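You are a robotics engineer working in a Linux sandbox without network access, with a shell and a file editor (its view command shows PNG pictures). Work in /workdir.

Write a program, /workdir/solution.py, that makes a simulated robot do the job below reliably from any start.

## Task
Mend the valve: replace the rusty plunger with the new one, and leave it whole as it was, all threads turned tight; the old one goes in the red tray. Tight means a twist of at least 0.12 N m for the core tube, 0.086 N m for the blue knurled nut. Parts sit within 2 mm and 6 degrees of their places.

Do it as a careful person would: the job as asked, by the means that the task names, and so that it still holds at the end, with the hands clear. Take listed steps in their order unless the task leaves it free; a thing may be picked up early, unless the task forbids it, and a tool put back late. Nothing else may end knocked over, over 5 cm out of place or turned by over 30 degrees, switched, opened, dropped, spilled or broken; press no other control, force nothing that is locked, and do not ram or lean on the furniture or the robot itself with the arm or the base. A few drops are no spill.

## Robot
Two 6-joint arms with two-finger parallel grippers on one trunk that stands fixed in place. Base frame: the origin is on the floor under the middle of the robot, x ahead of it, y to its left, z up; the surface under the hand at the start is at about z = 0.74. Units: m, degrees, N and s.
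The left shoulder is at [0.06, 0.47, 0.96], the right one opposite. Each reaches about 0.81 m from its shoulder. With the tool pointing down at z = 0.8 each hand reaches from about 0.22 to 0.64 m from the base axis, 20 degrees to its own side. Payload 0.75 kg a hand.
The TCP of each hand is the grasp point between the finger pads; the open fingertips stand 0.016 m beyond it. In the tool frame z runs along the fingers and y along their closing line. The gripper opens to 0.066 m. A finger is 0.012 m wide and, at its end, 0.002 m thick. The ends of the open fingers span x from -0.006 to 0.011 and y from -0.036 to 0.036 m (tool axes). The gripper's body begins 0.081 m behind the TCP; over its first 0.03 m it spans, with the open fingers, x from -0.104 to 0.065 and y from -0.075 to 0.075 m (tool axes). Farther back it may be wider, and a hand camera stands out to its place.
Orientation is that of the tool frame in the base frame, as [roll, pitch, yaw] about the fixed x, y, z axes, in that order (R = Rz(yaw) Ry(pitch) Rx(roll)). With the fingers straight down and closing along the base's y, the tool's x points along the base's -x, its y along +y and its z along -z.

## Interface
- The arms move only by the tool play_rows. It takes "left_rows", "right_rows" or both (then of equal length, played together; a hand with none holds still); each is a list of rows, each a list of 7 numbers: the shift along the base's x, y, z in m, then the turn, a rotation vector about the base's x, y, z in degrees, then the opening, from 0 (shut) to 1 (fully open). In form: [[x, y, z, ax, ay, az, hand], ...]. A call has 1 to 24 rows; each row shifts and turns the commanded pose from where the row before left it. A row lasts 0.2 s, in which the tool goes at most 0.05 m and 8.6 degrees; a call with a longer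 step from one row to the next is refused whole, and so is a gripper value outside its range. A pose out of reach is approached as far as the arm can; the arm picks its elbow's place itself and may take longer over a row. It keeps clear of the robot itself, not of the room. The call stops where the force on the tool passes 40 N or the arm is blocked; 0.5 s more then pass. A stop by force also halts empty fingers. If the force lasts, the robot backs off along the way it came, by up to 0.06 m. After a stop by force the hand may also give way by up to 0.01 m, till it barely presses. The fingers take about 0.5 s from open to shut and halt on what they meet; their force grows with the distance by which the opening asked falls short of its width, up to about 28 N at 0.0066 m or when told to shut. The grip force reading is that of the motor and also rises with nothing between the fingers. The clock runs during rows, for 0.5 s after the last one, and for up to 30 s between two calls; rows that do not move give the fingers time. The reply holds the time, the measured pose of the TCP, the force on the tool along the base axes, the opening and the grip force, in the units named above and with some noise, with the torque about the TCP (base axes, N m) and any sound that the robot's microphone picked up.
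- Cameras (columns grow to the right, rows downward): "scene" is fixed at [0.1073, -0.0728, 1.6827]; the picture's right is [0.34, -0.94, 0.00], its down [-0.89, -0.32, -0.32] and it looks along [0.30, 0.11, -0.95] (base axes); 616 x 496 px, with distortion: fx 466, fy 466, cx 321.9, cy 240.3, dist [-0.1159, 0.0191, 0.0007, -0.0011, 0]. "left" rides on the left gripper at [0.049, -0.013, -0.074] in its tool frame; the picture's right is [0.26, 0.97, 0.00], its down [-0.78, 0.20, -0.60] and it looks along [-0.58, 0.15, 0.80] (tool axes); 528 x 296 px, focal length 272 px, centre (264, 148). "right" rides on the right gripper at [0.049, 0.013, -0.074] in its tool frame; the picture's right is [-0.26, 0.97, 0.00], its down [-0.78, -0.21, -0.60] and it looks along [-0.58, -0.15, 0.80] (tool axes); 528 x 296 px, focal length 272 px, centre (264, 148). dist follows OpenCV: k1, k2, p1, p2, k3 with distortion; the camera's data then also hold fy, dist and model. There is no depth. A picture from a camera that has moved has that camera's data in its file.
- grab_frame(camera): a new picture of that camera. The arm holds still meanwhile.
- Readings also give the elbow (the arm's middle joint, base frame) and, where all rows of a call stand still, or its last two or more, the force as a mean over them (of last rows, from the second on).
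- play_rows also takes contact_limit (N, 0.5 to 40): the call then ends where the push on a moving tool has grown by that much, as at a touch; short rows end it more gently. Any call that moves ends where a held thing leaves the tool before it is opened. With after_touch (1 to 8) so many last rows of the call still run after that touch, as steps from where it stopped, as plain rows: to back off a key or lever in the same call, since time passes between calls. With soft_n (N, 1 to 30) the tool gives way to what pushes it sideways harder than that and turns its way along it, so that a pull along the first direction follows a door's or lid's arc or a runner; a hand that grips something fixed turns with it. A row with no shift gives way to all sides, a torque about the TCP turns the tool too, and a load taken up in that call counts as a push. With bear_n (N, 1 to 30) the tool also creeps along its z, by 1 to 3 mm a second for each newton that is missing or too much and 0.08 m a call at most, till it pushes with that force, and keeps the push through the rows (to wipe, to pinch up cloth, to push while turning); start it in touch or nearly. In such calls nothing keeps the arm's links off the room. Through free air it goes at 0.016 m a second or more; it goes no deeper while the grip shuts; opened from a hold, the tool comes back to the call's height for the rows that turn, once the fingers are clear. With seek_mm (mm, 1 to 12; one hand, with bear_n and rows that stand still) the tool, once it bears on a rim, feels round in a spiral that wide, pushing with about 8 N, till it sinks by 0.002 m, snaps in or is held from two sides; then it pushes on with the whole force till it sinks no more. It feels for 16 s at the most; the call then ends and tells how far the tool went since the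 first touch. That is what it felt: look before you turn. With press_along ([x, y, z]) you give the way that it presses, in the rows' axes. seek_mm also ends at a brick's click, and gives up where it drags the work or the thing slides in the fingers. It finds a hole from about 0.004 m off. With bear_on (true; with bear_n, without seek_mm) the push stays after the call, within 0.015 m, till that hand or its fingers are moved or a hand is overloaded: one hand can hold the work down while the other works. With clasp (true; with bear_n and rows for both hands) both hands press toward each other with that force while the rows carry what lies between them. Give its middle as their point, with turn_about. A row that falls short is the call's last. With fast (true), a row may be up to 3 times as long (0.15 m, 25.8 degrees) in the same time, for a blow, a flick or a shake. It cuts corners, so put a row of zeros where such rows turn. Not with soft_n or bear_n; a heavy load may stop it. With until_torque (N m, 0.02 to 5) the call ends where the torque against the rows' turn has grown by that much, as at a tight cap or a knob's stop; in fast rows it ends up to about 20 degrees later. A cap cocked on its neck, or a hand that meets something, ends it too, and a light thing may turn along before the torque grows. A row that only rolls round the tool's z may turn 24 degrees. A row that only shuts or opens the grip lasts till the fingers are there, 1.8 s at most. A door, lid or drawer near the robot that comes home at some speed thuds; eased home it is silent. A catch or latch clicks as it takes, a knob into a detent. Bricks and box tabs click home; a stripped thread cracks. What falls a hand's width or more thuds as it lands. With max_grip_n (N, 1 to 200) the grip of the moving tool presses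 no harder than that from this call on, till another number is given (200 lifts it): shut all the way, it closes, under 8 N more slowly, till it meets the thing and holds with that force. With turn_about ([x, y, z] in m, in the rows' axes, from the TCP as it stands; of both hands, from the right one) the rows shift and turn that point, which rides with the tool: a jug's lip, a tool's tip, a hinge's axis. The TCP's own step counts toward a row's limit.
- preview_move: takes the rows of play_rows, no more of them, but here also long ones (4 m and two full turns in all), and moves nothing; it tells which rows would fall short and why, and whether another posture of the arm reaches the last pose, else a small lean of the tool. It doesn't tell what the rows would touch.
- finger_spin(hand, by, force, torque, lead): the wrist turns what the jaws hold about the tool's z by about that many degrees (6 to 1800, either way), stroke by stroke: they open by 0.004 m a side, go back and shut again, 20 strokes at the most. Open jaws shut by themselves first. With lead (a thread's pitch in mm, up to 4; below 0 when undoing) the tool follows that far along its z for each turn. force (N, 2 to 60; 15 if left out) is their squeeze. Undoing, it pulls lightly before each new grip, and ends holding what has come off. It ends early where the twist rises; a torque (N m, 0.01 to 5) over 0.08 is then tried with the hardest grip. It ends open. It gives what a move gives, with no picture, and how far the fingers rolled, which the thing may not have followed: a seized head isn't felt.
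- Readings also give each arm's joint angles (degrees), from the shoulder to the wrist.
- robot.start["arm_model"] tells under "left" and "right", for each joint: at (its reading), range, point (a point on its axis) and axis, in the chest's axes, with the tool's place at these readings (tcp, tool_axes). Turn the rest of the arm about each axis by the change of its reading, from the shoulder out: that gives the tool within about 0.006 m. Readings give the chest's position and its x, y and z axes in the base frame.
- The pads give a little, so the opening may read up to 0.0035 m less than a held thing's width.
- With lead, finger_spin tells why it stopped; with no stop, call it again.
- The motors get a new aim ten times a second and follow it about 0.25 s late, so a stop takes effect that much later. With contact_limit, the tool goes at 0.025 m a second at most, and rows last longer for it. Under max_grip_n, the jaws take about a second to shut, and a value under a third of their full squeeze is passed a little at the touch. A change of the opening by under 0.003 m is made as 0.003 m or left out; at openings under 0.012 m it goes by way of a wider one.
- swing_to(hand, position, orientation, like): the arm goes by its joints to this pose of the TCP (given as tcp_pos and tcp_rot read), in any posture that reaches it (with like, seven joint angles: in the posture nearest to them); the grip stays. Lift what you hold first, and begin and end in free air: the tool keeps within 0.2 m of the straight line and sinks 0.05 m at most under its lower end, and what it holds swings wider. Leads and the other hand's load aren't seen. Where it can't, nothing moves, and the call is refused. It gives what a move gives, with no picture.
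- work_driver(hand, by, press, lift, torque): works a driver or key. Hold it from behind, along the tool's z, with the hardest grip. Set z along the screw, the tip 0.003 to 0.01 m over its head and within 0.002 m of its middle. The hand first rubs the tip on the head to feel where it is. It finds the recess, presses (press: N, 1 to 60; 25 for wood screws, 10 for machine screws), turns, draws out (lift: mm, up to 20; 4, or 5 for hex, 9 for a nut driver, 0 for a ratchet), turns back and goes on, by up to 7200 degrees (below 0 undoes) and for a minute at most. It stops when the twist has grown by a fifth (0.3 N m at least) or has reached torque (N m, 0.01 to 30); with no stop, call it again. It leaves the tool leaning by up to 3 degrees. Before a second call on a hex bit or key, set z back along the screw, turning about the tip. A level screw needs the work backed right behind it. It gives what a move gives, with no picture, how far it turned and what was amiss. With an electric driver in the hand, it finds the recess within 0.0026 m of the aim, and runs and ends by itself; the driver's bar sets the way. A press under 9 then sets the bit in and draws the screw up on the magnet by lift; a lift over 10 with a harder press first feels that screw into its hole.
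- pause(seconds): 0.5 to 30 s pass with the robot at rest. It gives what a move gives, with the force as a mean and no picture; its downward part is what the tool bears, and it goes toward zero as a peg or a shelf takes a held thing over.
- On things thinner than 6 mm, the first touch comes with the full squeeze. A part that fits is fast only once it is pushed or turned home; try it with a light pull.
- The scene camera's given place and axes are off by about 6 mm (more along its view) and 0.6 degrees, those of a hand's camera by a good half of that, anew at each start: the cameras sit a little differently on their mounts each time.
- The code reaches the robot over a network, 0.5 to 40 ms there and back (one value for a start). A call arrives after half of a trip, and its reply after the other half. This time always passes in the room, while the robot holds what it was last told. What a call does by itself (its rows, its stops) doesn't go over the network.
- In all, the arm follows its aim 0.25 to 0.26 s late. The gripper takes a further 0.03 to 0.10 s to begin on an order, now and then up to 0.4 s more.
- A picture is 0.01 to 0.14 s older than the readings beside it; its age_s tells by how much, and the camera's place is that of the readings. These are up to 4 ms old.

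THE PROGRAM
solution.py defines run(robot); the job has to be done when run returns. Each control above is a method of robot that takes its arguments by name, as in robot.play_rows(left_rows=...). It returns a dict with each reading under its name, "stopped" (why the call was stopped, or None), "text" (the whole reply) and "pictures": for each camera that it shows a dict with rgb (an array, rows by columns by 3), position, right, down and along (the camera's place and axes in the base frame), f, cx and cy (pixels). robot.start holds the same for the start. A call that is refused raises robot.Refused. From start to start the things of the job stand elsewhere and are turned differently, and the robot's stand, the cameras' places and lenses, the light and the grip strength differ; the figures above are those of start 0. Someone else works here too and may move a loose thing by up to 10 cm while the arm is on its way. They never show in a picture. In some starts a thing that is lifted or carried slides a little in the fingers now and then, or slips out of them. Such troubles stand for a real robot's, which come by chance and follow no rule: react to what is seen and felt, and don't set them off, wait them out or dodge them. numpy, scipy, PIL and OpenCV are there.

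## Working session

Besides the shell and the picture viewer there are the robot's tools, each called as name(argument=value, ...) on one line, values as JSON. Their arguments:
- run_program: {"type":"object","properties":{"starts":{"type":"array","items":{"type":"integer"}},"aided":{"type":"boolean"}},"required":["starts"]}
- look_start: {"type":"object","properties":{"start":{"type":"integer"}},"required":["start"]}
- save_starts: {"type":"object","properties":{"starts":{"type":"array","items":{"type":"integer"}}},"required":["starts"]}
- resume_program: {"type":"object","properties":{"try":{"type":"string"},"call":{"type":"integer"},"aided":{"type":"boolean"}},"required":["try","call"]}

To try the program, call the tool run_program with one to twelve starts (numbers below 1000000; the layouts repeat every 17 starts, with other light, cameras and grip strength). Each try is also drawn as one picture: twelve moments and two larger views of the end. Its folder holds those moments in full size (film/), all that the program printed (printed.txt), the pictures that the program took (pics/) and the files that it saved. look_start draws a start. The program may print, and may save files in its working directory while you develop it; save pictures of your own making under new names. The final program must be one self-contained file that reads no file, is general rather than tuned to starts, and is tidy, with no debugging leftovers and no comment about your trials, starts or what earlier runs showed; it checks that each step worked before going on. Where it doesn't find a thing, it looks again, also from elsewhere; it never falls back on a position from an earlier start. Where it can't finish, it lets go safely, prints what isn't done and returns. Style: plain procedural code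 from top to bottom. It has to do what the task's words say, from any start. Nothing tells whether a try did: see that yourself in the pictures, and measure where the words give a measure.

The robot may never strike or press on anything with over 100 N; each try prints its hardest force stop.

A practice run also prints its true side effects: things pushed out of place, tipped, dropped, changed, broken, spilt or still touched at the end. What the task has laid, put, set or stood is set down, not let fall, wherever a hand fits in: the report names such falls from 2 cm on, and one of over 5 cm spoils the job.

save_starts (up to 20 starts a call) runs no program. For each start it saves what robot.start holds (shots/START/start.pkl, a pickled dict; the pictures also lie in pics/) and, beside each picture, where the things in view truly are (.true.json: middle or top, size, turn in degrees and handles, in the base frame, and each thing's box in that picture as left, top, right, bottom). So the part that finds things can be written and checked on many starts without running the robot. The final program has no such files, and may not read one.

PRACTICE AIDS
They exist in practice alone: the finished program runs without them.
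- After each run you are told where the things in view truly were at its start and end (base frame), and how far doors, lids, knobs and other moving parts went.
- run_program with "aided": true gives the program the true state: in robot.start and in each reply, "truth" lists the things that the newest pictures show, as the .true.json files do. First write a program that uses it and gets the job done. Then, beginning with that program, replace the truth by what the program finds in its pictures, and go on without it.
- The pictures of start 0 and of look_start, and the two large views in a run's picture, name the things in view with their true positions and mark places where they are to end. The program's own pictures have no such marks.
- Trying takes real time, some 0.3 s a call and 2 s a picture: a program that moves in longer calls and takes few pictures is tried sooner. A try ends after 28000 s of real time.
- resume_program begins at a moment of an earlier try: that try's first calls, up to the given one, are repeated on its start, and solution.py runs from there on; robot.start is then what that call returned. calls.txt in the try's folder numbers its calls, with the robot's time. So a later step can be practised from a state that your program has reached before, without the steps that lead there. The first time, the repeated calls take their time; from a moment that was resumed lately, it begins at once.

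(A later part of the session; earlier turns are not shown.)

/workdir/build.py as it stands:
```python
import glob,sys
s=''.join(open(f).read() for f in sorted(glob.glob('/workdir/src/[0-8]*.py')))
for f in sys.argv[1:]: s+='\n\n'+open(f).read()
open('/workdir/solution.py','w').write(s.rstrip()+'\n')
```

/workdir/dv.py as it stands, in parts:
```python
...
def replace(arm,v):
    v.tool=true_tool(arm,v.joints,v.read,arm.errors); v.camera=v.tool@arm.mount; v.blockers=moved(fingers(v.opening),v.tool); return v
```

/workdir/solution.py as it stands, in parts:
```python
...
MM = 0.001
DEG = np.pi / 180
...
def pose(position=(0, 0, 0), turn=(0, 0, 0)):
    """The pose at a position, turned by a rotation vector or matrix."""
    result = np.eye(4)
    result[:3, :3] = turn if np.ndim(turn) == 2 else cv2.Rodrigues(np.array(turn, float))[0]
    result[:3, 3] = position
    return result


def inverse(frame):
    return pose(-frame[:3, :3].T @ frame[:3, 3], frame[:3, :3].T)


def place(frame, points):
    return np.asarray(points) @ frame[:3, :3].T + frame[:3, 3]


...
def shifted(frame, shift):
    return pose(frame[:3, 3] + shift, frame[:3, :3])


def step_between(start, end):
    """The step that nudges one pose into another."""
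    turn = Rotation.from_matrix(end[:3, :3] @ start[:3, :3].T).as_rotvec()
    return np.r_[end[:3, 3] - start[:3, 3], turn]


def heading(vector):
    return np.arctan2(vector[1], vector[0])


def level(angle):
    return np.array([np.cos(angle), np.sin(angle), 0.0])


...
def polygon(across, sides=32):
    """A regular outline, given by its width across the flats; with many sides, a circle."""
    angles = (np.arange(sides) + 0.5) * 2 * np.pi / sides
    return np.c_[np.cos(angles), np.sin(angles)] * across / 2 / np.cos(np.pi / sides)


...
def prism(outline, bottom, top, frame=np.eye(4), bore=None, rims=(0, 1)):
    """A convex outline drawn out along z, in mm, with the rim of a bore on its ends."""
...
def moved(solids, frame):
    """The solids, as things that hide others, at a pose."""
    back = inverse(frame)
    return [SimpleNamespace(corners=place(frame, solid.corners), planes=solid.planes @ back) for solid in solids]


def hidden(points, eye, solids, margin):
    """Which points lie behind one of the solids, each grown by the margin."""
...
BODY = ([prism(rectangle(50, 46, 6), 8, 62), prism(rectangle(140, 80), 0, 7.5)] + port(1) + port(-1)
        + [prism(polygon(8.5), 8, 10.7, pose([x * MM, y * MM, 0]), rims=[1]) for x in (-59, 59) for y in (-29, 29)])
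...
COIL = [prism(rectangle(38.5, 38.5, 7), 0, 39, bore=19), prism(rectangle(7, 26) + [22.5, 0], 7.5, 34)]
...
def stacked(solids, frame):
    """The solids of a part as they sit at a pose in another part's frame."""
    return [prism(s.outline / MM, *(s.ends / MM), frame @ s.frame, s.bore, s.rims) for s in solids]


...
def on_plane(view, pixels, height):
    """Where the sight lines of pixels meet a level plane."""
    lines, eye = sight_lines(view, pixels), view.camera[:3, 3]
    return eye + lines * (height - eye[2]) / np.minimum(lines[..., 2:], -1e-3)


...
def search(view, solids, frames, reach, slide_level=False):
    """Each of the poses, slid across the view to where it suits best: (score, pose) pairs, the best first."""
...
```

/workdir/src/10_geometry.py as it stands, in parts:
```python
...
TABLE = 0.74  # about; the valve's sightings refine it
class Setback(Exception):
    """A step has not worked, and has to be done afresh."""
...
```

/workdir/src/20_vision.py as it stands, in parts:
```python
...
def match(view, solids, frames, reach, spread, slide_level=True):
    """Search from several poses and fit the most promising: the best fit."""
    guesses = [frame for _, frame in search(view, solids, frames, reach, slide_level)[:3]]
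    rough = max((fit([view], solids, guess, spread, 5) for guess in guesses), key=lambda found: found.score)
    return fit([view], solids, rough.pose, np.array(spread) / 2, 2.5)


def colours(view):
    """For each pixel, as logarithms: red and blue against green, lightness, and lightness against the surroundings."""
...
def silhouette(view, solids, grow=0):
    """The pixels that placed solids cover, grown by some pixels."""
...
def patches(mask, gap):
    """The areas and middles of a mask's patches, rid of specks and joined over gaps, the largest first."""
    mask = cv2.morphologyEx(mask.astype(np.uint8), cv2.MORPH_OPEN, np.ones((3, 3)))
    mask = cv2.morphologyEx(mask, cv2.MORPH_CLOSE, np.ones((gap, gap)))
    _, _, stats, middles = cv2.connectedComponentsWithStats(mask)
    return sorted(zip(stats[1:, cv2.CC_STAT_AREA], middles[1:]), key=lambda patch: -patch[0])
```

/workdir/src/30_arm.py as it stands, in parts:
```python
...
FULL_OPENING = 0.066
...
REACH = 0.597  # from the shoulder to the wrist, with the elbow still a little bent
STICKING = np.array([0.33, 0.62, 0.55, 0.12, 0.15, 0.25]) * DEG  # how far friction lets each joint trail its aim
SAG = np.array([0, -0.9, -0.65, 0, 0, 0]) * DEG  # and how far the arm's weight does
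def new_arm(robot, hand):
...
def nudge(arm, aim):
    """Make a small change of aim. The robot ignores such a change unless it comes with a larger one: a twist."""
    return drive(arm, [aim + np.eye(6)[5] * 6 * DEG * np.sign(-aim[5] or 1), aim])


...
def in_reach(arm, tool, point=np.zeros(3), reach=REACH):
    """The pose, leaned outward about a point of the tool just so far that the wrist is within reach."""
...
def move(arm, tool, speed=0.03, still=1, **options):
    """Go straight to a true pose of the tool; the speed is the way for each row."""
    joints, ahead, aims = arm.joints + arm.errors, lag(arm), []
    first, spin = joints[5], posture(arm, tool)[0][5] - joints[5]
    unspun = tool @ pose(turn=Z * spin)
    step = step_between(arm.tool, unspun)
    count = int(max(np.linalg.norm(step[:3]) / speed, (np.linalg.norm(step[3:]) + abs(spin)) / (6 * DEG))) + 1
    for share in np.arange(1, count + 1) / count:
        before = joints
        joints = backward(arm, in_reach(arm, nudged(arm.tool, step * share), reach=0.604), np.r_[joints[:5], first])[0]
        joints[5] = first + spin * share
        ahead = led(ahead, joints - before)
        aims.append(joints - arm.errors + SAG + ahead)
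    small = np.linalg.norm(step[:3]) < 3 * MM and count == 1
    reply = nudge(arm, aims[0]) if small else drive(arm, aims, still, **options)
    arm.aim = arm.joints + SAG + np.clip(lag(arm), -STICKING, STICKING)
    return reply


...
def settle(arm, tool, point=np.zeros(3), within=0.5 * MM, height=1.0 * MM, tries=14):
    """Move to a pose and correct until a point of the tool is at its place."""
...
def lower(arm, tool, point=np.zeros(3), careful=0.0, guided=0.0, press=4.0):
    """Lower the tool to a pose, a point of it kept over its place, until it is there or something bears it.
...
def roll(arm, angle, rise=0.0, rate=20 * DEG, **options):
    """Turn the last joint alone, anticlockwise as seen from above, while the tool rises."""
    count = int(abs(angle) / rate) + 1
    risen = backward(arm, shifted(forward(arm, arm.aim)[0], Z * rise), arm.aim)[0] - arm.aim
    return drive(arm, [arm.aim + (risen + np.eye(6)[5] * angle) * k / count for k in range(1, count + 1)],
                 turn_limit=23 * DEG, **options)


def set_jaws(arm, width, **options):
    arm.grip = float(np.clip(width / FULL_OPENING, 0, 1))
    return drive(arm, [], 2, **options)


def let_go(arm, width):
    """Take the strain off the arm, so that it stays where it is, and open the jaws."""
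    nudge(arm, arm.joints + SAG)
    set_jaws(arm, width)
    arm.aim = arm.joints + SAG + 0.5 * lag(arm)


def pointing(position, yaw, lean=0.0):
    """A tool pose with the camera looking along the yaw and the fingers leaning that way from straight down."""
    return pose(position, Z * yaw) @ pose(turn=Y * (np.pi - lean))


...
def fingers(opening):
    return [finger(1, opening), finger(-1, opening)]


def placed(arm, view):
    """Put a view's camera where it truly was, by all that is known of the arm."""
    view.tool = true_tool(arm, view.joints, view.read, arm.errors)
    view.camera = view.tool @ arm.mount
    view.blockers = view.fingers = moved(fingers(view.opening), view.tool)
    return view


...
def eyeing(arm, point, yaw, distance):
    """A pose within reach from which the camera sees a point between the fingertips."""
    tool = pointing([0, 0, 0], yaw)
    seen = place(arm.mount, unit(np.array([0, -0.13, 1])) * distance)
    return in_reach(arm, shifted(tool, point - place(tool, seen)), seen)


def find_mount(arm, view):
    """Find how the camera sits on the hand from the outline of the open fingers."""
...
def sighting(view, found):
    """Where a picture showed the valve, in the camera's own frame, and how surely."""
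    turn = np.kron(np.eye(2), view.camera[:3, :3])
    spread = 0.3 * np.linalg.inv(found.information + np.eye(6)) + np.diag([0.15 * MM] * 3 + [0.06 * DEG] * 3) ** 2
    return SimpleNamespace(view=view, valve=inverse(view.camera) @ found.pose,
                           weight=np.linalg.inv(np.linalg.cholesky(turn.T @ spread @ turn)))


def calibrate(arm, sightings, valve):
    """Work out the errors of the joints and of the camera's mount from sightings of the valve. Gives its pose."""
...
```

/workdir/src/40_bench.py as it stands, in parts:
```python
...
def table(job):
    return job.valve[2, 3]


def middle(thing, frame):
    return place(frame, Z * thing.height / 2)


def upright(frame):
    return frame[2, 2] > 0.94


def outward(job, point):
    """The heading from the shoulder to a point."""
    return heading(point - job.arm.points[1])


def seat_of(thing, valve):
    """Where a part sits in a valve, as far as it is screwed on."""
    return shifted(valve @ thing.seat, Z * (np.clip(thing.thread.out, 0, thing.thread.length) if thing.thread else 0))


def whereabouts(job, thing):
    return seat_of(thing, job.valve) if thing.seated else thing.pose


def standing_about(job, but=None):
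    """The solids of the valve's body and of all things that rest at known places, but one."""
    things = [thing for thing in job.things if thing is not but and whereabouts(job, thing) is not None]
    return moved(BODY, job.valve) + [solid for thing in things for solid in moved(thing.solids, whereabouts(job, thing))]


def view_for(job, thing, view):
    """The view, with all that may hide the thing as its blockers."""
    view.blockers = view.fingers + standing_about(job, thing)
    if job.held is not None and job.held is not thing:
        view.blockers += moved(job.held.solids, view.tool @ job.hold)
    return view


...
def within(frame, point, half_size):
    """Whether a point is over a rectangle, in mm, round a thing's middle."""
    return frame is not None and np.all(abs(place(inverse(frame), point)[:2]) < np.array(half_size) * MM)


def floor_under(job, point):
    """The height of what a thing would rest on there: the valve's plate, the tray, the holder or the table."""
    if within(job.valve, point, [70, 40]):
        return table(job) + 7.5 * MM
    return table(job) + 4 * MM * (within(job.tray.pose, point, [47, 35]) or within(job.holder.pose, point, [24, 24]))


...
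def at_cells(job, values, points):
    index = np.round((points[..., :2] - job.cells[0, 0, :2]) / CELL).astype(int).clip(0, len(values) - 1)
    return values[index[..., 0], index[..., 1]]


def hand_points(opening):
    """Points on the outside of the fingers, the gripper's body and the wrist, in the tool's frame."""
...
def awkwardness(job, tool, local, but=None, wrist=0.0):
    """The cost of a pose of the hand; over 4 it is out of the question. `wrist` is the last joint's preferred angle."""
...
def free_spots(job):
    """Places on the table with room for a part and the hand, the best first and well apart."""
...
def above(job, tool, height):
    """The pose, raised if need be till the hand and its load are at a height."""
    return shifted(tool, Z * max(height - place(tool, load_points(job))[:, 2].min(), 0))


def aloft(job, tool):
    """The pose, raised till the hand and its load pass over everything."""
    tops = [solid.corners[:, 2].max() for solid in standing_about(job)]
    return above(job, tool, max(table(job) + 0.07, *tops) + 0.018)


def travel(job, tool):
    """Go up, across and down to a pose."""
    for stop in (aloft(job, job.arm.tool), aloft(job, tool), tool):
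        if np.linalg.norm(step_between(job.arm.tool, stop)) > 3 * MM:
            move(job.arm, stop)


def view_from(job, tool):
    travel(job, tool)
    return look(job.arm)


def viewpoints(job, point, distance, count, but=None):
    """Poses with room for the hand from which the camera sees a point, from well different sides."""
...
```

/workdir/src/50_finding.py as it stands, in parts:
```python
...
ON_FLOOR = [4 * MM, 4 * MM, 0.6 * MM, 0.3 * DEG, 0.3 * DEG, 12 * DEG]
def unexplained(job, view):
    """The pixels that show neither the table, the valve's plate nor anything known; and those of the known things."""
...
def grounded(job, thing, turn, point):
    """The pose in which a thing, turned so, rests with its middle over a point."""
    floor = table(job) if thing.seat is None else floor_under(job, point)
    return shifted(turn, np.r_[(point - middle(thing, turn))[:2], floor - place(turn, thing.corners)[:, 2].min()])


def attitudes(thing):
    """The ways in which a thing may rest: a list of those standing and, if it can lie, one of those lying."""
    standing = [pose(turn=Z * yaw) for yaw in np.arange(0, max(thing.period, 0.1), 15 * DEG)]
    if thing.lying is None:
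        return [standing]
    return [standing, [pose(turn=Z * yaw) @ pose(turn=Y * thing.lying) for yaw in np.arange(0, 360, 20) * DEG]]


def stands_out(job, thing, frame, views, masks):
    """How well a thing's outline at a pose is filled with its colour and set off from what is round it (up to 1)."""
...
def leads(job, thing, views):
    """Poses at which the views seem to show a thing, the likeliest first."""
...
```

```bash
cd /workdir && cat >> src/50_finding.py <<'E'


def seen_at(job, thing, view, frame, reach):
    """The pose of a thing if the view shows it within some pixels of where it is expected, else None."""
    found = match(view_for(job, thing, view), thing.solids, [frame], reach, ON_FLOOR)
    found.merit = found.score * stands_out(job, thing, found.pose, [view], [unexplained(job, view)])
    return found.pose if convincing(found) else None


def convincing(found):
    return found.score > 0.38 and found.merit > 0.1


def recognise(job, thing, views):
    """Go and look closely at the likeliest leads of some views. Gives whether the thing was found."""
    for lead in leads(job, thing, views)[:2]:
        if lead.merit > 0.06:
            centre = middle(thing, lead.pose)
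            close = [view_from(job, tool) for tool in viewpoints(job, centre, 0.2, 2)]
            for found in leads(job, thing, close)[:1]:
                if convincing(found):
                    thing.pose = thing.last_seen = found.pose
                    return True
    return False


def hunt(job, thing):
    """Search for a thing where it was last seen, then round the valve, then farther out."""
    centre = job.valve[:3, 3]
    ring = [centre + level(angle) * 0.22 for angle in np.arange(0, 360, 60) * DEG]
    places = [] if thing.last_seen is None else [np.r_[thing.last_seen[:2, 3], table(job)]]
    for point in places + [centre] + [point for point in ring if at_cells(job, job.bare, point)]:
        if recognise(job, thing, [view_from(job, tool) for tool in viewpoints(job, point, 0.3, 4)]):
            return
    raise Setback(f"the {thing.name} is nowhere to be seen")


def valve_model(job):
    """The valve with the coil and nut if they are on it, without the coil's connector."""
    return BODY + [stacked(part.solids, part.seat)[0] for part in (job.coil, job.nut)
                   if part.seated and not (part.thread and part.thread.out > 0.5 * MM)]


def valve_in(job, view):
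    """The valve's pose as this view shows it, which takes out what is left of the arm's errors hereabouts."""
    view.blockers = view_for(job, None, view).blockers[len(view.fingers) + len(BODY):] + view.fingers
    found = fit([view], valve_model(job), job.valve, [1.5 * MM, 1.5 * MM, 0.4 * MM] + [0.15 * DEG] * 3, 4)
    return found.pose if found.score > 0.4 else job.valve


def in_valve(job, part):
    """Look whether a part sits in the valve. Gives its pose in the valve's frame, or None."""
    centre = middle(part, seat_of(part, job.valve))
    for tool in viewpoints(job, centre, 0.16, 2, part):
        view = view_from(job, tool)
        valve = valve_in(job, view)
        frame = seen_at(job, part, view, seat_of(part, valve), 3)
        if frame is not None and np.linalg.norm(frame[:3, 3] - seat_of(part, valve)[:3, 3]) < 3 * MM:
            return inverse(valve) @ frame
    return None


def lose(thing, frame):
    thing.pose, thing.seated, thing.last_seen = None, False, frame


def locate(job, thing):
    """Find a thing whose place isn't known. A part that was last seen over the valve may have dropped back in."""
    if whereabouts(job, thing) is None:
        over_valve = thing.last_seen is not None and within(job.valve, thing.last_seen[:3, 3], [25, 25])
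        if thing.seat is not None and over_valve and in_valve(job, thing) is not None:
            thing.seated = True
        else:
            hunt(job, thing)


# ---------------------------------------------------------------- the first look round

def spot_valve(job, view):
    """The best fit of the valve to the brass-coloured patches of a view, or None."""
    red, blue, light = np.moveaxis(colours(view)[..., :3], 2, 0)
    fits = []
    for _, pixel in patches((red - blue > 0.35) & (red < 0.4) & (blue < -0.2) & (light > np.log(60)), 7)[:4]:
        there = on_plane(view, pixel, TABLE + 0.04) - Z * 0.04
        guesses = [pose(there, Z * yaw) for yaw in np.arange(0, 180, 10) * DEG]
        fits.append(match(view, valve_model(job), guesses, 22, [0.02] * 3 + [0.08] * 3))
    return max((found for found in fits if found.count > 100), key=lambda found: found.score, default=None)


def study_valve(job, guess):
    """Look at the valve from all round, and calibrate the arm on it. Gives the views, or None if it isn't there."""
    arm, views, sightings = job.arm, [], []
    job.valve = pose([*guess[:2, 3], TABLE], Z * heading(guess[:3, 0]))
    for yaw, distance in ((0, 0.33), (0, 0.25), (60, 0.21), (110, 0.2), (-55, 0.19), (-105, 0.2), (5, 0.17)):
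        centre = job.valve[:3, 3] + Z * 0.06
        views.append(view_from(job, eyeing(arm, centre, outward(job, centre) + yaw * DEG, distance)))
        guesses = [job.valve @ pose(turn=Z * turn * DEG) for turn in (-4, 0, 4)]
        found = match(views[-1], valve_model(job), guesses, 40, [0.01] * 3 + [0.06] * 3, False)
        if found.score > 0.46 and found.count > 150:
            sightings.append(sighting(views[-1], found))
            job.valve = calibrate(arm, sightings, job.valve)
        elif len(views) - len(sightings) > min(len(sightings), 2):
            return None
    return [placed(arm, view) for view in views]


def find_valve(job):
    """Scan the table from high up till the valve is found. Gives views of it."""
    arm = job.arm
    for bearing, radius in ((-45, 0.36), (-20, 0.36), (-70, 0.36), (-35, 0.28), (-55, 0.45), (5, 0.33)):
        move(arm, pointing([*(arm.points[1] + level(bearing * DEG) * radius)[:2], TABLE + 0.32], bearing * DEG))
        view = look(arm)
        if arm.fingers_mount is None:
            find_mount(arm, view)
        found = spot_valve(job, view)
        if arm.fingers_mount is not None and found is not None and found.score > 0.42:
            views = study_valve(job, found.pose)
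            if views is not None:
                return views
    raise Setback("the valve is nowhere to be seen")


def survey(job):
    """Find the valve, the way its coil faces, the free table and the things on it."""
    views = find_valve(job)
    seats = [pose(job.coil.seat[:3, 3], Z * quarter * np.pi / 2) for quarter in range(4)]
    views = [view_for(job, job.coil, view) for view in views]
    job.coil.seat = max(seats, key=lambda seat: fit(views, COIL, job.valve @ seat, [0.5 * MM] * 3 + [DEG] * 3).score)
    centre = job.valve[:3, 3] + Z * 0.22
    views += [view_from(job, in_reach(job.arm, pointing(centre, outward(job, centre) + yaw)))
              for yaw in np.arange(-150, 151, 60) * DEG]
    map_table(job, views)
    for thing in (job.tray, job.holder):
        for found in leads(job, thing, views)[:1]:
            if found.merit > 0.25:
                thing.pose = thing.last_seen = found.pose
    map_table(job, views)
    locate(job, job.tray)
    if not recognise(job, job.new, views):
        hunt(job, job.new)
    map_table(job, views)
E
cat > src/60_handling.py <<'E'
# ---------------------------------------------------------------- taking and placing

PAD = np.array([3.6, 0, 12.5]) * MM  # the middle of the finger pads near their ends, in the tool's frame
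WOUND = 160 * DEG  # the last joint's angle at either end of a turning stroke


def holding(part, lean):
    """A part's pose in the tool when the fingers take it with a lean against its axis."""
    pad = PAD * [0, 1, 1] if part.thread and not lean else PAD  # a part that is to be turned goes on the tool's axis
    return pose(pad, Y * (np.pi + lean)) @ pose(-Z * (part.tip + 3.5 * MM + 2.5 * MM * abs(np.sin(lean))))


def jaws_for(width):
    return min(width * 1.25 + 9 * MM, FULL_OPENING)


def all_round(point, turn=np.eye(3)):
    """Poses at a point with every heading."""
    return [pose(point, Z * yaw) @ pose(turn=turn) for yaw in np.arange(0, 360, 15) * DEG]


def best_place(job, part, hold, frames, wrist=0.0):
    """Of the poses at which a part may be put, the one that suits a hold best: its cost and the pose."""
    points = hand_points(jaws_for(part.width))
    return min(((awkwardness(job, frame @ inverse(hold), points, part, wrist), frame) for frame in frames),
               key=lambda choice: choice[0])


def best_hold(job, part, goals, leans, wrist=0.0):
    """The hold that suits both where a part is and where it is to go: its cost and the hold."""
    frame, points, best = whereabouts(job, part), hand_points(jaws_for(part.width)), (np.inf, None)
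    spins = np.arange(0, 360, 15 if upright(frame) and part is not job.coil else 180) * DEG
    others = standing_about(job, part)

    def cost_of_taking(hold):
        tool = frame @ inverse(hold)
        eye = (shifted(tool, Z * 0.03) @ job.arm.mount)[:3, 3]
        unseen = hidden(place(frame, Z * part.height * np.c_[[0.5, 0.75, 1]]), eye, others, 0).mean()
        return awkwardness(job, tool, points, part) + 2 * unseen

    for lean in np.array(leans) * DEG:
        leaning = 2 * abs(np.sin(lean)) * upright(frame)
        if leaning < best[0] - 0.3:
            holds = [holding(part, lean) @ pose(turn=Z * spin) for spin in spins]
            for cost, hold in sorted(((cost_of_taking(hold), hold) for hold in holds), key=lambda pair: pair[0])[:2]:
                cost += leaning + best_place(job, part, hold, goals, wrist)[0]
                best = (cost, hold) if cost < best[0] else best
    return best


def sighted(job, thing, reach):
    """Look from where the hand is, and give the pose of a thing that is to be taken or filled."""
    view = look(job.arm)
    if thing.seated:
        return seat_of(thing, valve_in(job, view))
    frame = seen_at(job, thing, view, thing.pose, reach)
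    if frame is None:
        lose(thing, thing.pose)
        raise Setback(f"the {thing.name} is not where it was")
    thing.pose = thing.last_seen = frame
    return frame


def shut_on(job, part, width):
    """Shut the jaws, and give whether they hold something of a width."""
    set_jaws(job.arm, 0, max_grip_n=part.squeeze)
    set_jaws(job.arm, 0)
    return width - 4 * MM < job.arm.opening < width + 1.5 * MM


def lift(job, part, frame):
    """Draw a part that the fingers have taken at a pose straight up and out of where it was."""
    arm, rise = job.arm, part.entry + 6 * MM if part.seated else 12 * MM
    lose(part, frame)
    job.held, job.hold = part, inverse(arm.tool) @ frame
    job.hold[1, 3] -= middle(part, job.hold)[1]
    move(arm, shifted(arm.tool, Z * rise), speed=6 * MM)


def take(job, part, hold):
    """Pick a part up with a hold, looking at it on the way down."""
    arm, frame = job.arm, whereabouts(job, part)
    travel(job, aloft(job, frame @ inverse(hold)))
    set_jaws(arm, jaws_for(part.width))
    if not part.seated:
        frame = sighted(job, part, 15)
    move(arm, above(job, frame @ inverse(hold), place(frame, part.corners)[:, 2].max() + 10 * MM), still=2)
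    frame = sighted(job, part, 8)
    tool = above(job, frame @ inverse(hold), floor_under(job, frame[:3, 3]) + 1 * MM)
    if lower(arm, in_reach(arm, tool, PAD, FULL_REACH), PAD) > 4 * MM:
        raise Setback(f"the fingers met something on their way down to the {part.name}")
    if not shut_on(job, part, part.width):
        lose(part, frame)
        raise Setback(f"the fingers missed the {part.name}")
    lift(job, part, frame)


def check_hold(job, view):
    """Find how the held part sits in the fingers now: it may have slid or swivelled between the pads."""
    part, spread = job.held, [1.5 * MM, 0.3 * MM, 1.2 * MM, 0.3 * DEG, 2.5 * DEG, 1.0 * DEG]
    local = SimpleNamespace(**{**vars(view), "camera": job.arm.mount, "blockers": moved(fingers(view.opening), pose())})
    swivelled = [pose(PAD, Y * turn) @ pose(-PAD) @ job.hold @ pose(Z * slide)
                 for turn in np.arange(-40, 41, 10) * DEG for slide in np.arange(-12, 13, 6) * MM]
    guesses = [guess for _, guess in search(local, part.solids, swivelled, 14)[:4]]
    fits = [fit([local], part.solids, shifted(guess, -Y * middle(part, guess)[1]), spread)
            for guess in [job.hold] + guesses]
    fits[0].score += 0.04
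    found = fit([local], part.solids, max(fits, key=lambda found: found.score).pose, spread, 2.5)
    if found.score > 0.3:
        job.hold = found.pose
    return found.score > 0.3


def hover(job, frame):
    """Carry the held part over a pose, and look how it is held. Gives the view."""
    travel(job, aloft(job, frame @ inverse(job.hold)))
    view = look(job.arm)
    check_hold(job, view)
    return view


def release(job):
    """Open the fingers and take them up clear of the part."""
    arm = job.arm
    let_go(arm, jaws_for(arm.opening))
    job.held = None
    move(arm, shifted(arm.tool, Z * 0.02), speed=7 * MM)


def put_down(job, frame):
    """Lower the held part from over a pose until it rests there, let go, and see that it has stayed."""
    arm, part = job.arm, job.held
    tool = frame @ inverse(job.hold)
    move(arm, shifted(tool, Z * 0.028))
    gap = lower(arm, shifted(tool, -Z * 7 * MM), job.hold[:3, 3], careful=12 * MM, press=3.5)
    if gap > 15 * MM:
        raise Setback(f"the {part.name} met something on its way down")
    part.pose = grounded(job, part, arm.tool @ job.hold, middle(part, arm.tool @ job.hold))
    release(job)
    move(arm, above(job, arm.tool, place(part.pose, part.corners)[:, 2].max() + 10 * MM), still=2)
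    sighted(job, part, 8)


def is_clear(job, view, spot):
    """Whether a view shows bare table round a spot."""
    odd, _ = unexplained(job, view_for(job, None, view))
    disc = silhouette(view, moved([prism(polygon(56), 0, 1)], pose(spot)))
    return odd[disc].sum() < 0.08 * disc.sum()


def park(job):
    """Set the held part down on a free spot: standing, or lying if the hold doesn't allow that."""
    part = job.held
    for spot in free_spots(job):
        for turn in [turns[0][:3, :3] for turns in attitudes(part)]:
            frames = [grounded(job, part, frame, spot) for frame in all_round(spot, turn)]
            frames = [frame for frame in frames if (frame @ inverse(job.hold))[2, 2] < -0.5]
            cost, frame = best_place(job, part, job.hold, frames) if frames else (np.inf, None)
            if cost < 4 and is_clear(job, hover(job, frame), spot):
                return put_down(job, frame)
    raise Setback(f"there is no room to put the {part.name} down")


def stand_up(job, part):
    """Stand a lying part on a free spot, by taking it with the hand leaning one way and leaning the hand the other."""
    spot = free_spots(job)[0]
    cost, hold = best_hold(job, part, all_round(spot), [45, -45, 40, -40, 50, -50, 35, -35, 55, -55])
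    if cost > 5:
        hold = best_hold(job, part, all_round(spot + Z * part.width / 2, attitudes(part)[1][0][:3, :3]), [90, -90])[1]
    take(job, part, hold)
    park(job)


def leans_for(part):
    return [0] if part.thread else [0, 10, -10, 20, -20, 30, -30, 38, -38, 45, -45, 50, -50]


def seats_for(job, part):
    """The poses that a part may have in the valve."""
    seat = job.valve @ part.seat
    return [seat] if part is job.coil else all_round(seat[:3, 3])


def insert(job):
    """Lower the held part into the valve as far as it goes without turning."""
    arm, part = job.arm, job.held
    loose = part.thread.length if part.thread else 0
    frame = best_place(job, part, job.hold, seats_for(job, part), WOUND if part.thread else 0)[1]
    hover(job, frame)
    for aside in [0 * X] + [level(angle) * 1.3 * MM for angle in np.array([0, 180, 90, 270]) * DEG]:
        move(arm, in_reach(arm, shifted(frame @ inverse(job.hold), Z * (part.entry + 9 * MM)), reach=FULL_REACH), still=2)
        view = look(arm)
        planned = job.hold
        if not check_hold(job, view) or askew(job, planned):
            raise Setback(f"the {part.name} has slid in the fingers")
        there = shifted(valve_in(job, view) @ inverse(job.valve) @ frame, aside)
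        bottom = job.hold[:3, 3]
        gap = lower(arm, in_reach(arm, there @ inverse(job.hold), bottom, FULL_REACH), bottom,
                    careful=part.entry + 2 * MM, guided=part.entry - 15 * MM * (part.entry > 0.03) - 5 * MM, press=5)
        if gap < loose + 2.5 * MM:
            job.held, part.seated = None, True
            return
    raise Setback(f"the {part.name} doesn't go in")


def askew(job, planned):
    """Whether the hold is too far out for the part to be fitted with it."""
    part = job.held
    if part.thread:
        return job.hold[2, 2] > -np.cos(5 * DEG) or abs(middle(part, job.hold)[0]) > 2.5 * MM
    return False
E
cat > src/70_threads.py <<'E'
# ---------------------------------------------------------------- threads

PITCH = 1.5 * MM


def turn_part(job, part, angle):
    """Turn a threaded part, out with a positive angle, while the hand follows the thread."""
    rise = PITCH * angle / (2 * np.pi)
    part.thread.out += rise
    roll(job.arm, angle, rise)


def grip_thread(job, part, wrist):
    """Shut the jaws on a threaded part in the valve with the wrist wound to one end. Gives the part's pose."""
    arm, thread = job.arm, part.thread

    def grip_at(frame, yaw):
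        return in_reach(arm, pointing(frame[:3, 3] + Z * (thread.tip + 16 * MM), yaw), reach=FULL_REACH)

    frame = seat_of(part, job.valve)
    tool = grip_at(frame, outward(job, frame[:3, 3]) + wrist)
    if np.linalg.norm(tool[:3, 3] - arm.tool[:3, 3]) > 5 * MM:
        travel(job, aloft(job, tool))
        set_jaws(arm, jaws_for(thread.width))
        lower(arm, tool)
    roll(arm, wrist - arm.joints[5])
    view = look(arm)
    frame, yaw = seat_of(part, valve_in(job, view)), heading(-arm.tool[:3, 0])
    if part.period:
        guesses = [frame @ pose(turn=Z * spin) for spin in np.arange(0, part.period, 6 * DEG)]
        frame = match(view_for(job, part, view), part.solids, guesses, 2, [0.3 * MM] * 3 + [0.2 * DEG] * 2 + [4 * DEG]).pose
        way = np.sign(wrist)
        yaw -= way * ((way * (yaw - heading(frame[:3, 1])) + 4 * DEG) % part.period - 4 * DEG)
    settle(arm, grip_at(frame, yaw), within=0.6 * MM)
    if not shut_on(job, part, thread.width):
        raise Setback(f"the fingers didn't get a proper grip on the {part.name}")
    return frame


def comes_off(arm):
    """Pull lightly, and give whether the hand rises with what it holds."""
    nudge(arm, arm.joints + SAG)
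    before = arm.tool
    move(arm, shifted(before, Z * 8 * MM), speed=4 * MM)
    return arm.tool[2, 3] - before[2, 3] > 4 * MM


def unscrew(job, part):
    """Undo a threaded part stroke by stroke, and lift it off."""
    arm = job.arm
    for _ in range(int(part.thread.length / PITCH * 2) + 4):
        frame = grip_thread(job, part, -WOUND)
        hold = inverse(arm.tool) @ frame
        turn_part(job, part, WOUND - arm.joints[5])
        if comes_off(arm):
            return lift(job, part, arm.tool @ hold)
        let_go(arm, jaws_for(part.thread.width))
    raise Setback(f"the {part.name} doesn't come off")


def stroke_in(job, part):
    """Screw in for one stroke, by small steps near the seat. Gives how far it went till the twist was reached, or None."""
    arm, thread = job.arm, part.thread
    first, centre, twists = arm.joints[5], arm.tool[:2, 3], [0, 0]
    while arm.joints[5] > 2 * DEG - WOUND and np.linalg.norm(arm.tool[:2, 3] - centre) < 5 * MM:
        far = thread.out > 1.3 * MM
        step = 2 * DEG if twists[-1] > 0.07 else 55 * DEG if far else 7 * DEG
        turn_part(job, part, -min(step, arm.joints[5] + WOUND))
        reading = arm.reply[arm.hand + "_torque"][2]
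        twists.append(reading - np.median(thread.idle))
        if far:
            thread.idle.append(reading)
        if min(twists[-2:]) > thread.twist or twists[-1] > thread.twist + 0.2:
            return first - arm.joints[5]
    return None


def tighten(job, part):
    """Screw a part in till a fresh grip meets the twist at once."""
    for _ in range(int(part.thread.length / PITCH * 2) + 6):
        grip_thread(job, part, WOUND)
        went = stroke_in(job, part)
        let_go(job.arm, jaws_for(part.thread.width))
        if went is not None and went < 15 * DEG:
            part.thread.out = 0.0
            return
    raise Setback(f"the {part.name} doesn't come tight")


def start_thread(job, part):
    """Turn a part that has just been set on its thread, and try whether the thread has caught."""
    arm = job.arm
    part.thread.out, hold = part.thread.length, job.hold
    turn_part(job, part, -WOUND - arm.joints[5])
    if comes_off(arm):
        part.thread.out = part.thread.length
        lift(job, part, arm.tool @ hold)
        raise Setback(f"the thread of the {part.name} didn't catch")
    let_go(arm, jaws_for(part.thread.width))
E
cat > src/80_job.py <<'E'
# ---------------------------------------------------------------- the job

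def clear_away_right_arm(job):
    move(new_arm(job.arm.robot, "right"), pointing([0.3, -0.33, TABLE + 0.32], 0))


def strip(job):
    """Take off the nut, the coil, the core tube and the spring, and set them aside."""
    for part in (job.nut, job.coil, job.tube, job.spring):
        locate(job, part)
        if part.seated and part.thread:
            unscrew(job, part)
        elif part.seated:
            take(job, part, best_hold(job, part, all_round(free_spots(job)[0]), leans_for(part))[1])
        if job.held is not None:
            park(job)


def discard(job):
    """Stand the rusty plunger in the tray."""
    part, tray = job.old, job.tray

    def in_tray():
        return all_round(tray.pose[:3, 3] + Z * 4 * MM)

    locate(job, tray)
    locate(job, part)
    while part.seated or not within(tray.pose, middle(part, part.pose), [40, 28]):
        if not upright(whereabouts(job, part)):
            stand_up(job, part)
            continue
        take(job, part, best_hold(job, part, in_tray(), leans_for(part))[1])
        hover(job, best_place(job, part, job.hold, in_tray())[1])
        sighted(job, tray, 15)
        put_down(job, best_place(job, part, job.hold, in_tray())[1])


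def rebuild(job):
    """Put in the new plunger, the spring, the core tube, the coil and the nut."""
    for part in (job.new, job.spring, job.tube, job.coil, job.nut):
        if part.fitted:
            continue
        locate(job, part)
        for _ in range(3):
            if not upright(whereabouts(job, part)):
                stand_up(job, part)
        if not part.seated:
            take(job, part, best_hold(job, part, seats_for(job, part), leans_for(part), WOUND if part.thread else 0)[1])
            insert(job)
            if part.thread:
                start_thread(job, part)
            else:
                release(job)
        if part.thread:
            tighten(job, part)
        if in_valve(job, part) is None:
            lose(part, seat_of(part, job.valve))
            raise Setback(f"the {part.name} isn't in its place")
        part.fitted = True


def free_hand(job):
    """Leave the hand empty and up in the clear, with what it held set down."""
    arm, part = job.arm, job.held
    if part is not None:
        set_jaws(arm, 0)
        if arm.opening > part.width / 2:
            move(arm, aloft(job, arm.tool), speed=8 * MM)
            return park(job)
        lose(part, arm.tool @ job.hold)
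        job.held = None
    if arm.grip == 0:
        let_go(arm, jaws_for(arm.opening))
    if job.valve is not None:
        move(arm, aloft(job, arm.tool), speed=0.015)


def persevere(job, step, tries):
    """Do a step, taking it up again after each setback. Gives whether it was done."""
    for again in range(tries):
        try:
            if again:
                free_hand(job)
            step(job)
            return True
        except (Setback, job.arm.robot.Refused) as setback:
            print("Setback:", setback)
    return False


def withdraw(job):
    free_hand(job)
    move(job.arm, in_reach(job.arm, above(job, job.arm.tool, TABLE + 0.24)))


def run(robot):
    job = new_job(robot)
    steps = [("move the right arm aside", clear_away_right_arm, 1),
             ("find the valve, the tray and the new plunger", survey, 2),
             ("take the valve apart", strip, 10),
             ("put the rusty plunger in the tray", discard, 8),
             ("rebuild the valve with the new plunger", rebuild, 16)]
    while steps and persevere(job, *steps[0][1:]):
        steps.pop(0)
    persevere(job, withdraw, 3)
    print("Not done: " + "; ".join(words for words, _, _ in steps) if steps else "The valve is mended.")
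E
python - <<'E'
def sub(f,a,b):
    s=open(f).read(); assert s.count(a)==1,(f,a,s.count(a)); open(f,'w').write(s.replace(a,b))
sub('/workdir/src/30_arm.py','STICKING = ','FULL_REACH = 0.604  # and with it all but straight\nSTICKING = ')
sub('/workdir/src/30_arm.py','reach=0.604','reach=FULL_REACH')
E
cat > devlog.py <<'E'
import pickle as _pk, os as _os, functools as _ft
np.set_printoptions(suppress=True,precision=1,linewidth=200)
_LOG=open('dev.txt','w'); _VIEWS=[]; _TRUTH={}; _DEPTH=[0]; _CALLS=[0]; _JOB=[None]; _STACK=[]
def dbg(*a): print('  '*_DEPTH[0]+' '.join(str(x) for x in a),file=_LOG,flush=True)
U6=np.array([1e3]*3+[57.3]*3)
def _job_state():
    job=_JOB[0]; d=dict(vars(job)); d['arm']={a:b for a,b in vars(job.arm).items() if a not in('robot','reply')}
    d['things']=[{a:b for a,b in vars(t).items() if a not in('colour','solids','corners')} for t in job.things]
    d['held']=job.held and job.held.name
    for k in 'nut coil tube spring old new tray holder cells bare into_clutter'.split(): d.pop(k,None)
    return d
def restore(job,d,maps=None):
    for k,v in d.items():
        if k=='arm': vars(job.arm).update(v)
        elif k=='things':
            for t,s in zip(job.things,v): vars(t).update(s)
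        elif k=='held': job.held=next((t for t in job.things if t.name==v),None)
        else: setattr(job,k,v)
    if maps: vars(job).update(maps)
_look=look
def look(arm):
    v=_look(arm); _CALLS[0]+=1; d=dict(vars(v)); d['image']=cv2.imencode('.png',d['image'].astype(np.uint8))[1]; d['t']=arm.reply['t']; d['job']=_job_state(); d['stack']=list(_STACK); d['truth']=dict(_TRUTH)
    _os.makedirs('views',exist_ok=True); _pk.dump(d,open(f'views/{len(_VIEWS):03d}.pkl','wb')); dbg('look',len(_VIEWS),'call',_CALLS[0]); _VIEWS.append(1)
    return v
_drive=drive
def drive(arm,aims,still=1,**o):
    try: return _drive(arm,aims,still,**o)
    finally:
        r=arm.reply; h=arm.hand
        dbg('. ',r['t'],arm.tool[:3,3]*1e3,'q6 %.0f'%(arm.joints[5]/DEG),'F',r[h+'_contact_force'],'Tz',r[h+'_torque'][2],'op',r[h+'_opening'],r[h+'_grip_force'],r['stopped'] or '',extra(r))
_note=note
def note(arm,reply):
    if reply is not getattr(arm,'reply',None) and reply is not arm.robot.start: _CALLS[0]+=1
    _TRUTH.update({t['name']:t for t in reply.get('truth',[])}); return _note(arm,reply)
def extra(r):
    return ' / '.join(l for l in r['text'].split('\n') if not l.startswith(('t:','left_','right_','chest','left joints','right joints','stopped','truth')))[:200]
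def _show(x):
    if isinstance(x,np.ndarray) and x.shape==(4,4): return '<%s z%s y%.0f>'%(x[:3,3]*1e3,(x[:3,2]*100).round().astype(int),heading(x[:3,0])/DEG)
    if isinstance(x,(float,np.floating)): return '%.4g'%x
    if isinstance(x,(bool,np.bool_,int,str)) or x is None: return str(x)
    if isinstance(x,tuple): return '('+', '.join(map(_show,x))+')'
    if hasattr(x,'name'): return x.name
    if hasattr(x,'score'): return 'fit %.2f m%.2f n%d %s'%(x.score,getattr(x,'merit',0),x.count,_show(x.pose))
    if isinstance(x,list) and x and hasattr(x[0],'score'): return ' | '.join(map(_show,x[:3]))
    return ''
def _trace(name,quiet=False):
    f=globals()[name]
    def g(*a,**k):
        head=name+' '+' '.join(s for s in map(_show,a) if s)
        if not quiet: dbg('>',head,'call',_CALLS[0])
        _DEPTH[0]+=1; _STACK.append(name)
        try: r=f(*a,**k)
        except Setback as e: _DEPTH[0]-=1; _STACK.pop(); dbg('!',name,e); raise
        _DEPTH[0]-=1; _STACK.pop()
        if quiet: dbg('=',head,'->',_show(r))
        elif r is not None: dbg('<',name,_show(r))
        return r
    globals()[name]=g
for _n in 'survey strip discard rebuild free_hand study_valve hunt recognise in_valve take park put_down insert stand_up unscrew tighten start_thread grip_thread stroke_in lower'.split(): _trace(_n)
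for _n in 'spot_valve leads convincing best_hold comes_off shut_on is_clear settle'.split(): _trace(_n,True)
_fit=fit
def fit(*a,**k):
    r=_fit(*a,**k); _fit.last=r; return r
_check_hold=check_hold
def check_hold(job,view):
    h=job.hold; r=_check_hold(job,view); dbg('= hold',job.held.name,'%.2f n%d'%(_fit.last.score,_fit.last.count),_show(job.hold),'chg',step_between(h,_fit.last.pose)*U6); return r
_valve_in=valve_in
def valve_in(job,view):
    r=_valve_in(job,view); dbg('= valve %.2f n%d'%(_fit.last.score,_fit.last.count),step_between(job.valve,_fit.last.pose)*U6); return r
_new_job=new_job
def new_job(robot):
    _JOB[0]=_new_job(robot); return _JOB[0]
_map=map_table
def map_table(job,views):
    _map(job,views); _pk.dump(dict(cells=job.cells,bare=job.bare,into_clutter=job.into_clutter),open('maps.pkl','wb'))
E
python build.py devlog.py && python -c "import solution" && rm -f dev.txt && wc -l solution.py
```

```text
1603 solution.py
```

run_program(starts=[1], aided=true)

```text
start 1: the program ran to its end; ended at 1723 s after 961 calls; force stops 0; side effects: none; picture: runs/031_start1/film.png
truly, at the start (base frame, m): new plunger middle [0.475, 0.166, 0.763], turned -125.0 degrees; black coil middle [0.375, 0.151, 0.834], turned -90.0 degrees; core tube middle [0.375, 0.155, 0.83], turned -90.0 degrees; blue knurled nut middle [0.375, 0.155, 0.86], turned -90.0 degrees; reject tray top [0.449, 0.016, 0.744], turned -129.0 degrees; plunger holder middle [0.345, -0.035, 0.75], turned -90.0 degrees; red tray middle [0.449, 0.016, 0.752], turned -129.0 degrees; red lead middle [0.283, -0.311, 0.745]; blue lead middle [0.313, -0.323, 0.746]
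truly, at the end (base frame, m): new plunger middle [0.475, 0.166, 0.763], turned -125.0 degrees; plunger spring middle [0.481, 0.239, 0.748], turned -45.0 degrees; black coil middle [0.274, 0.069, 0.76], turned -29.0 degrees; core tube middle [0.27, 0.24, 0.774], turned -179.0 degrees; rusty plunger middle [0.448, 0.017, 0.767], turned -89.0 degrees; reject tray top [0.449, 0.016, 0.744], turned -129.0 degrees; red tray middle [0.449, 0.016, 0.752], turned -129.0 degrees; plunger holder middle [0.345, -0.035, 0.75], turned -90.0 degrees; blue lead middle [0.313, -0.323, 0.746]; blue plug middle [0.336, -0.373, 0.747], turned -90.0 degrees; red lead middle [0.283, -0.311, 0.745]; valve leaflet middle [0.673, 0.138, 0.873], turned -94.0 degrees; red plug middle [0.336, -0.419, 0.747], turned -90.0 degrees
Setback: the rusty plunger is not where it was
Setback: the rusty plunger is nowhere to be seen
Setback: the rusty plunger is nowhere to be seen
Setback: the rusty plunger is nowhere to be seen
Setback: the rusty plunger is nowhere to be seen
Setback: the rusty plunger is nowhere to be seen
Setback: the rusty plunger is nowhere to be seen
Setback: the rusty plunger is nowhere to be seen
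Not done: put the rusty plunger in the tray; rebuild the valve with the new plunger
```

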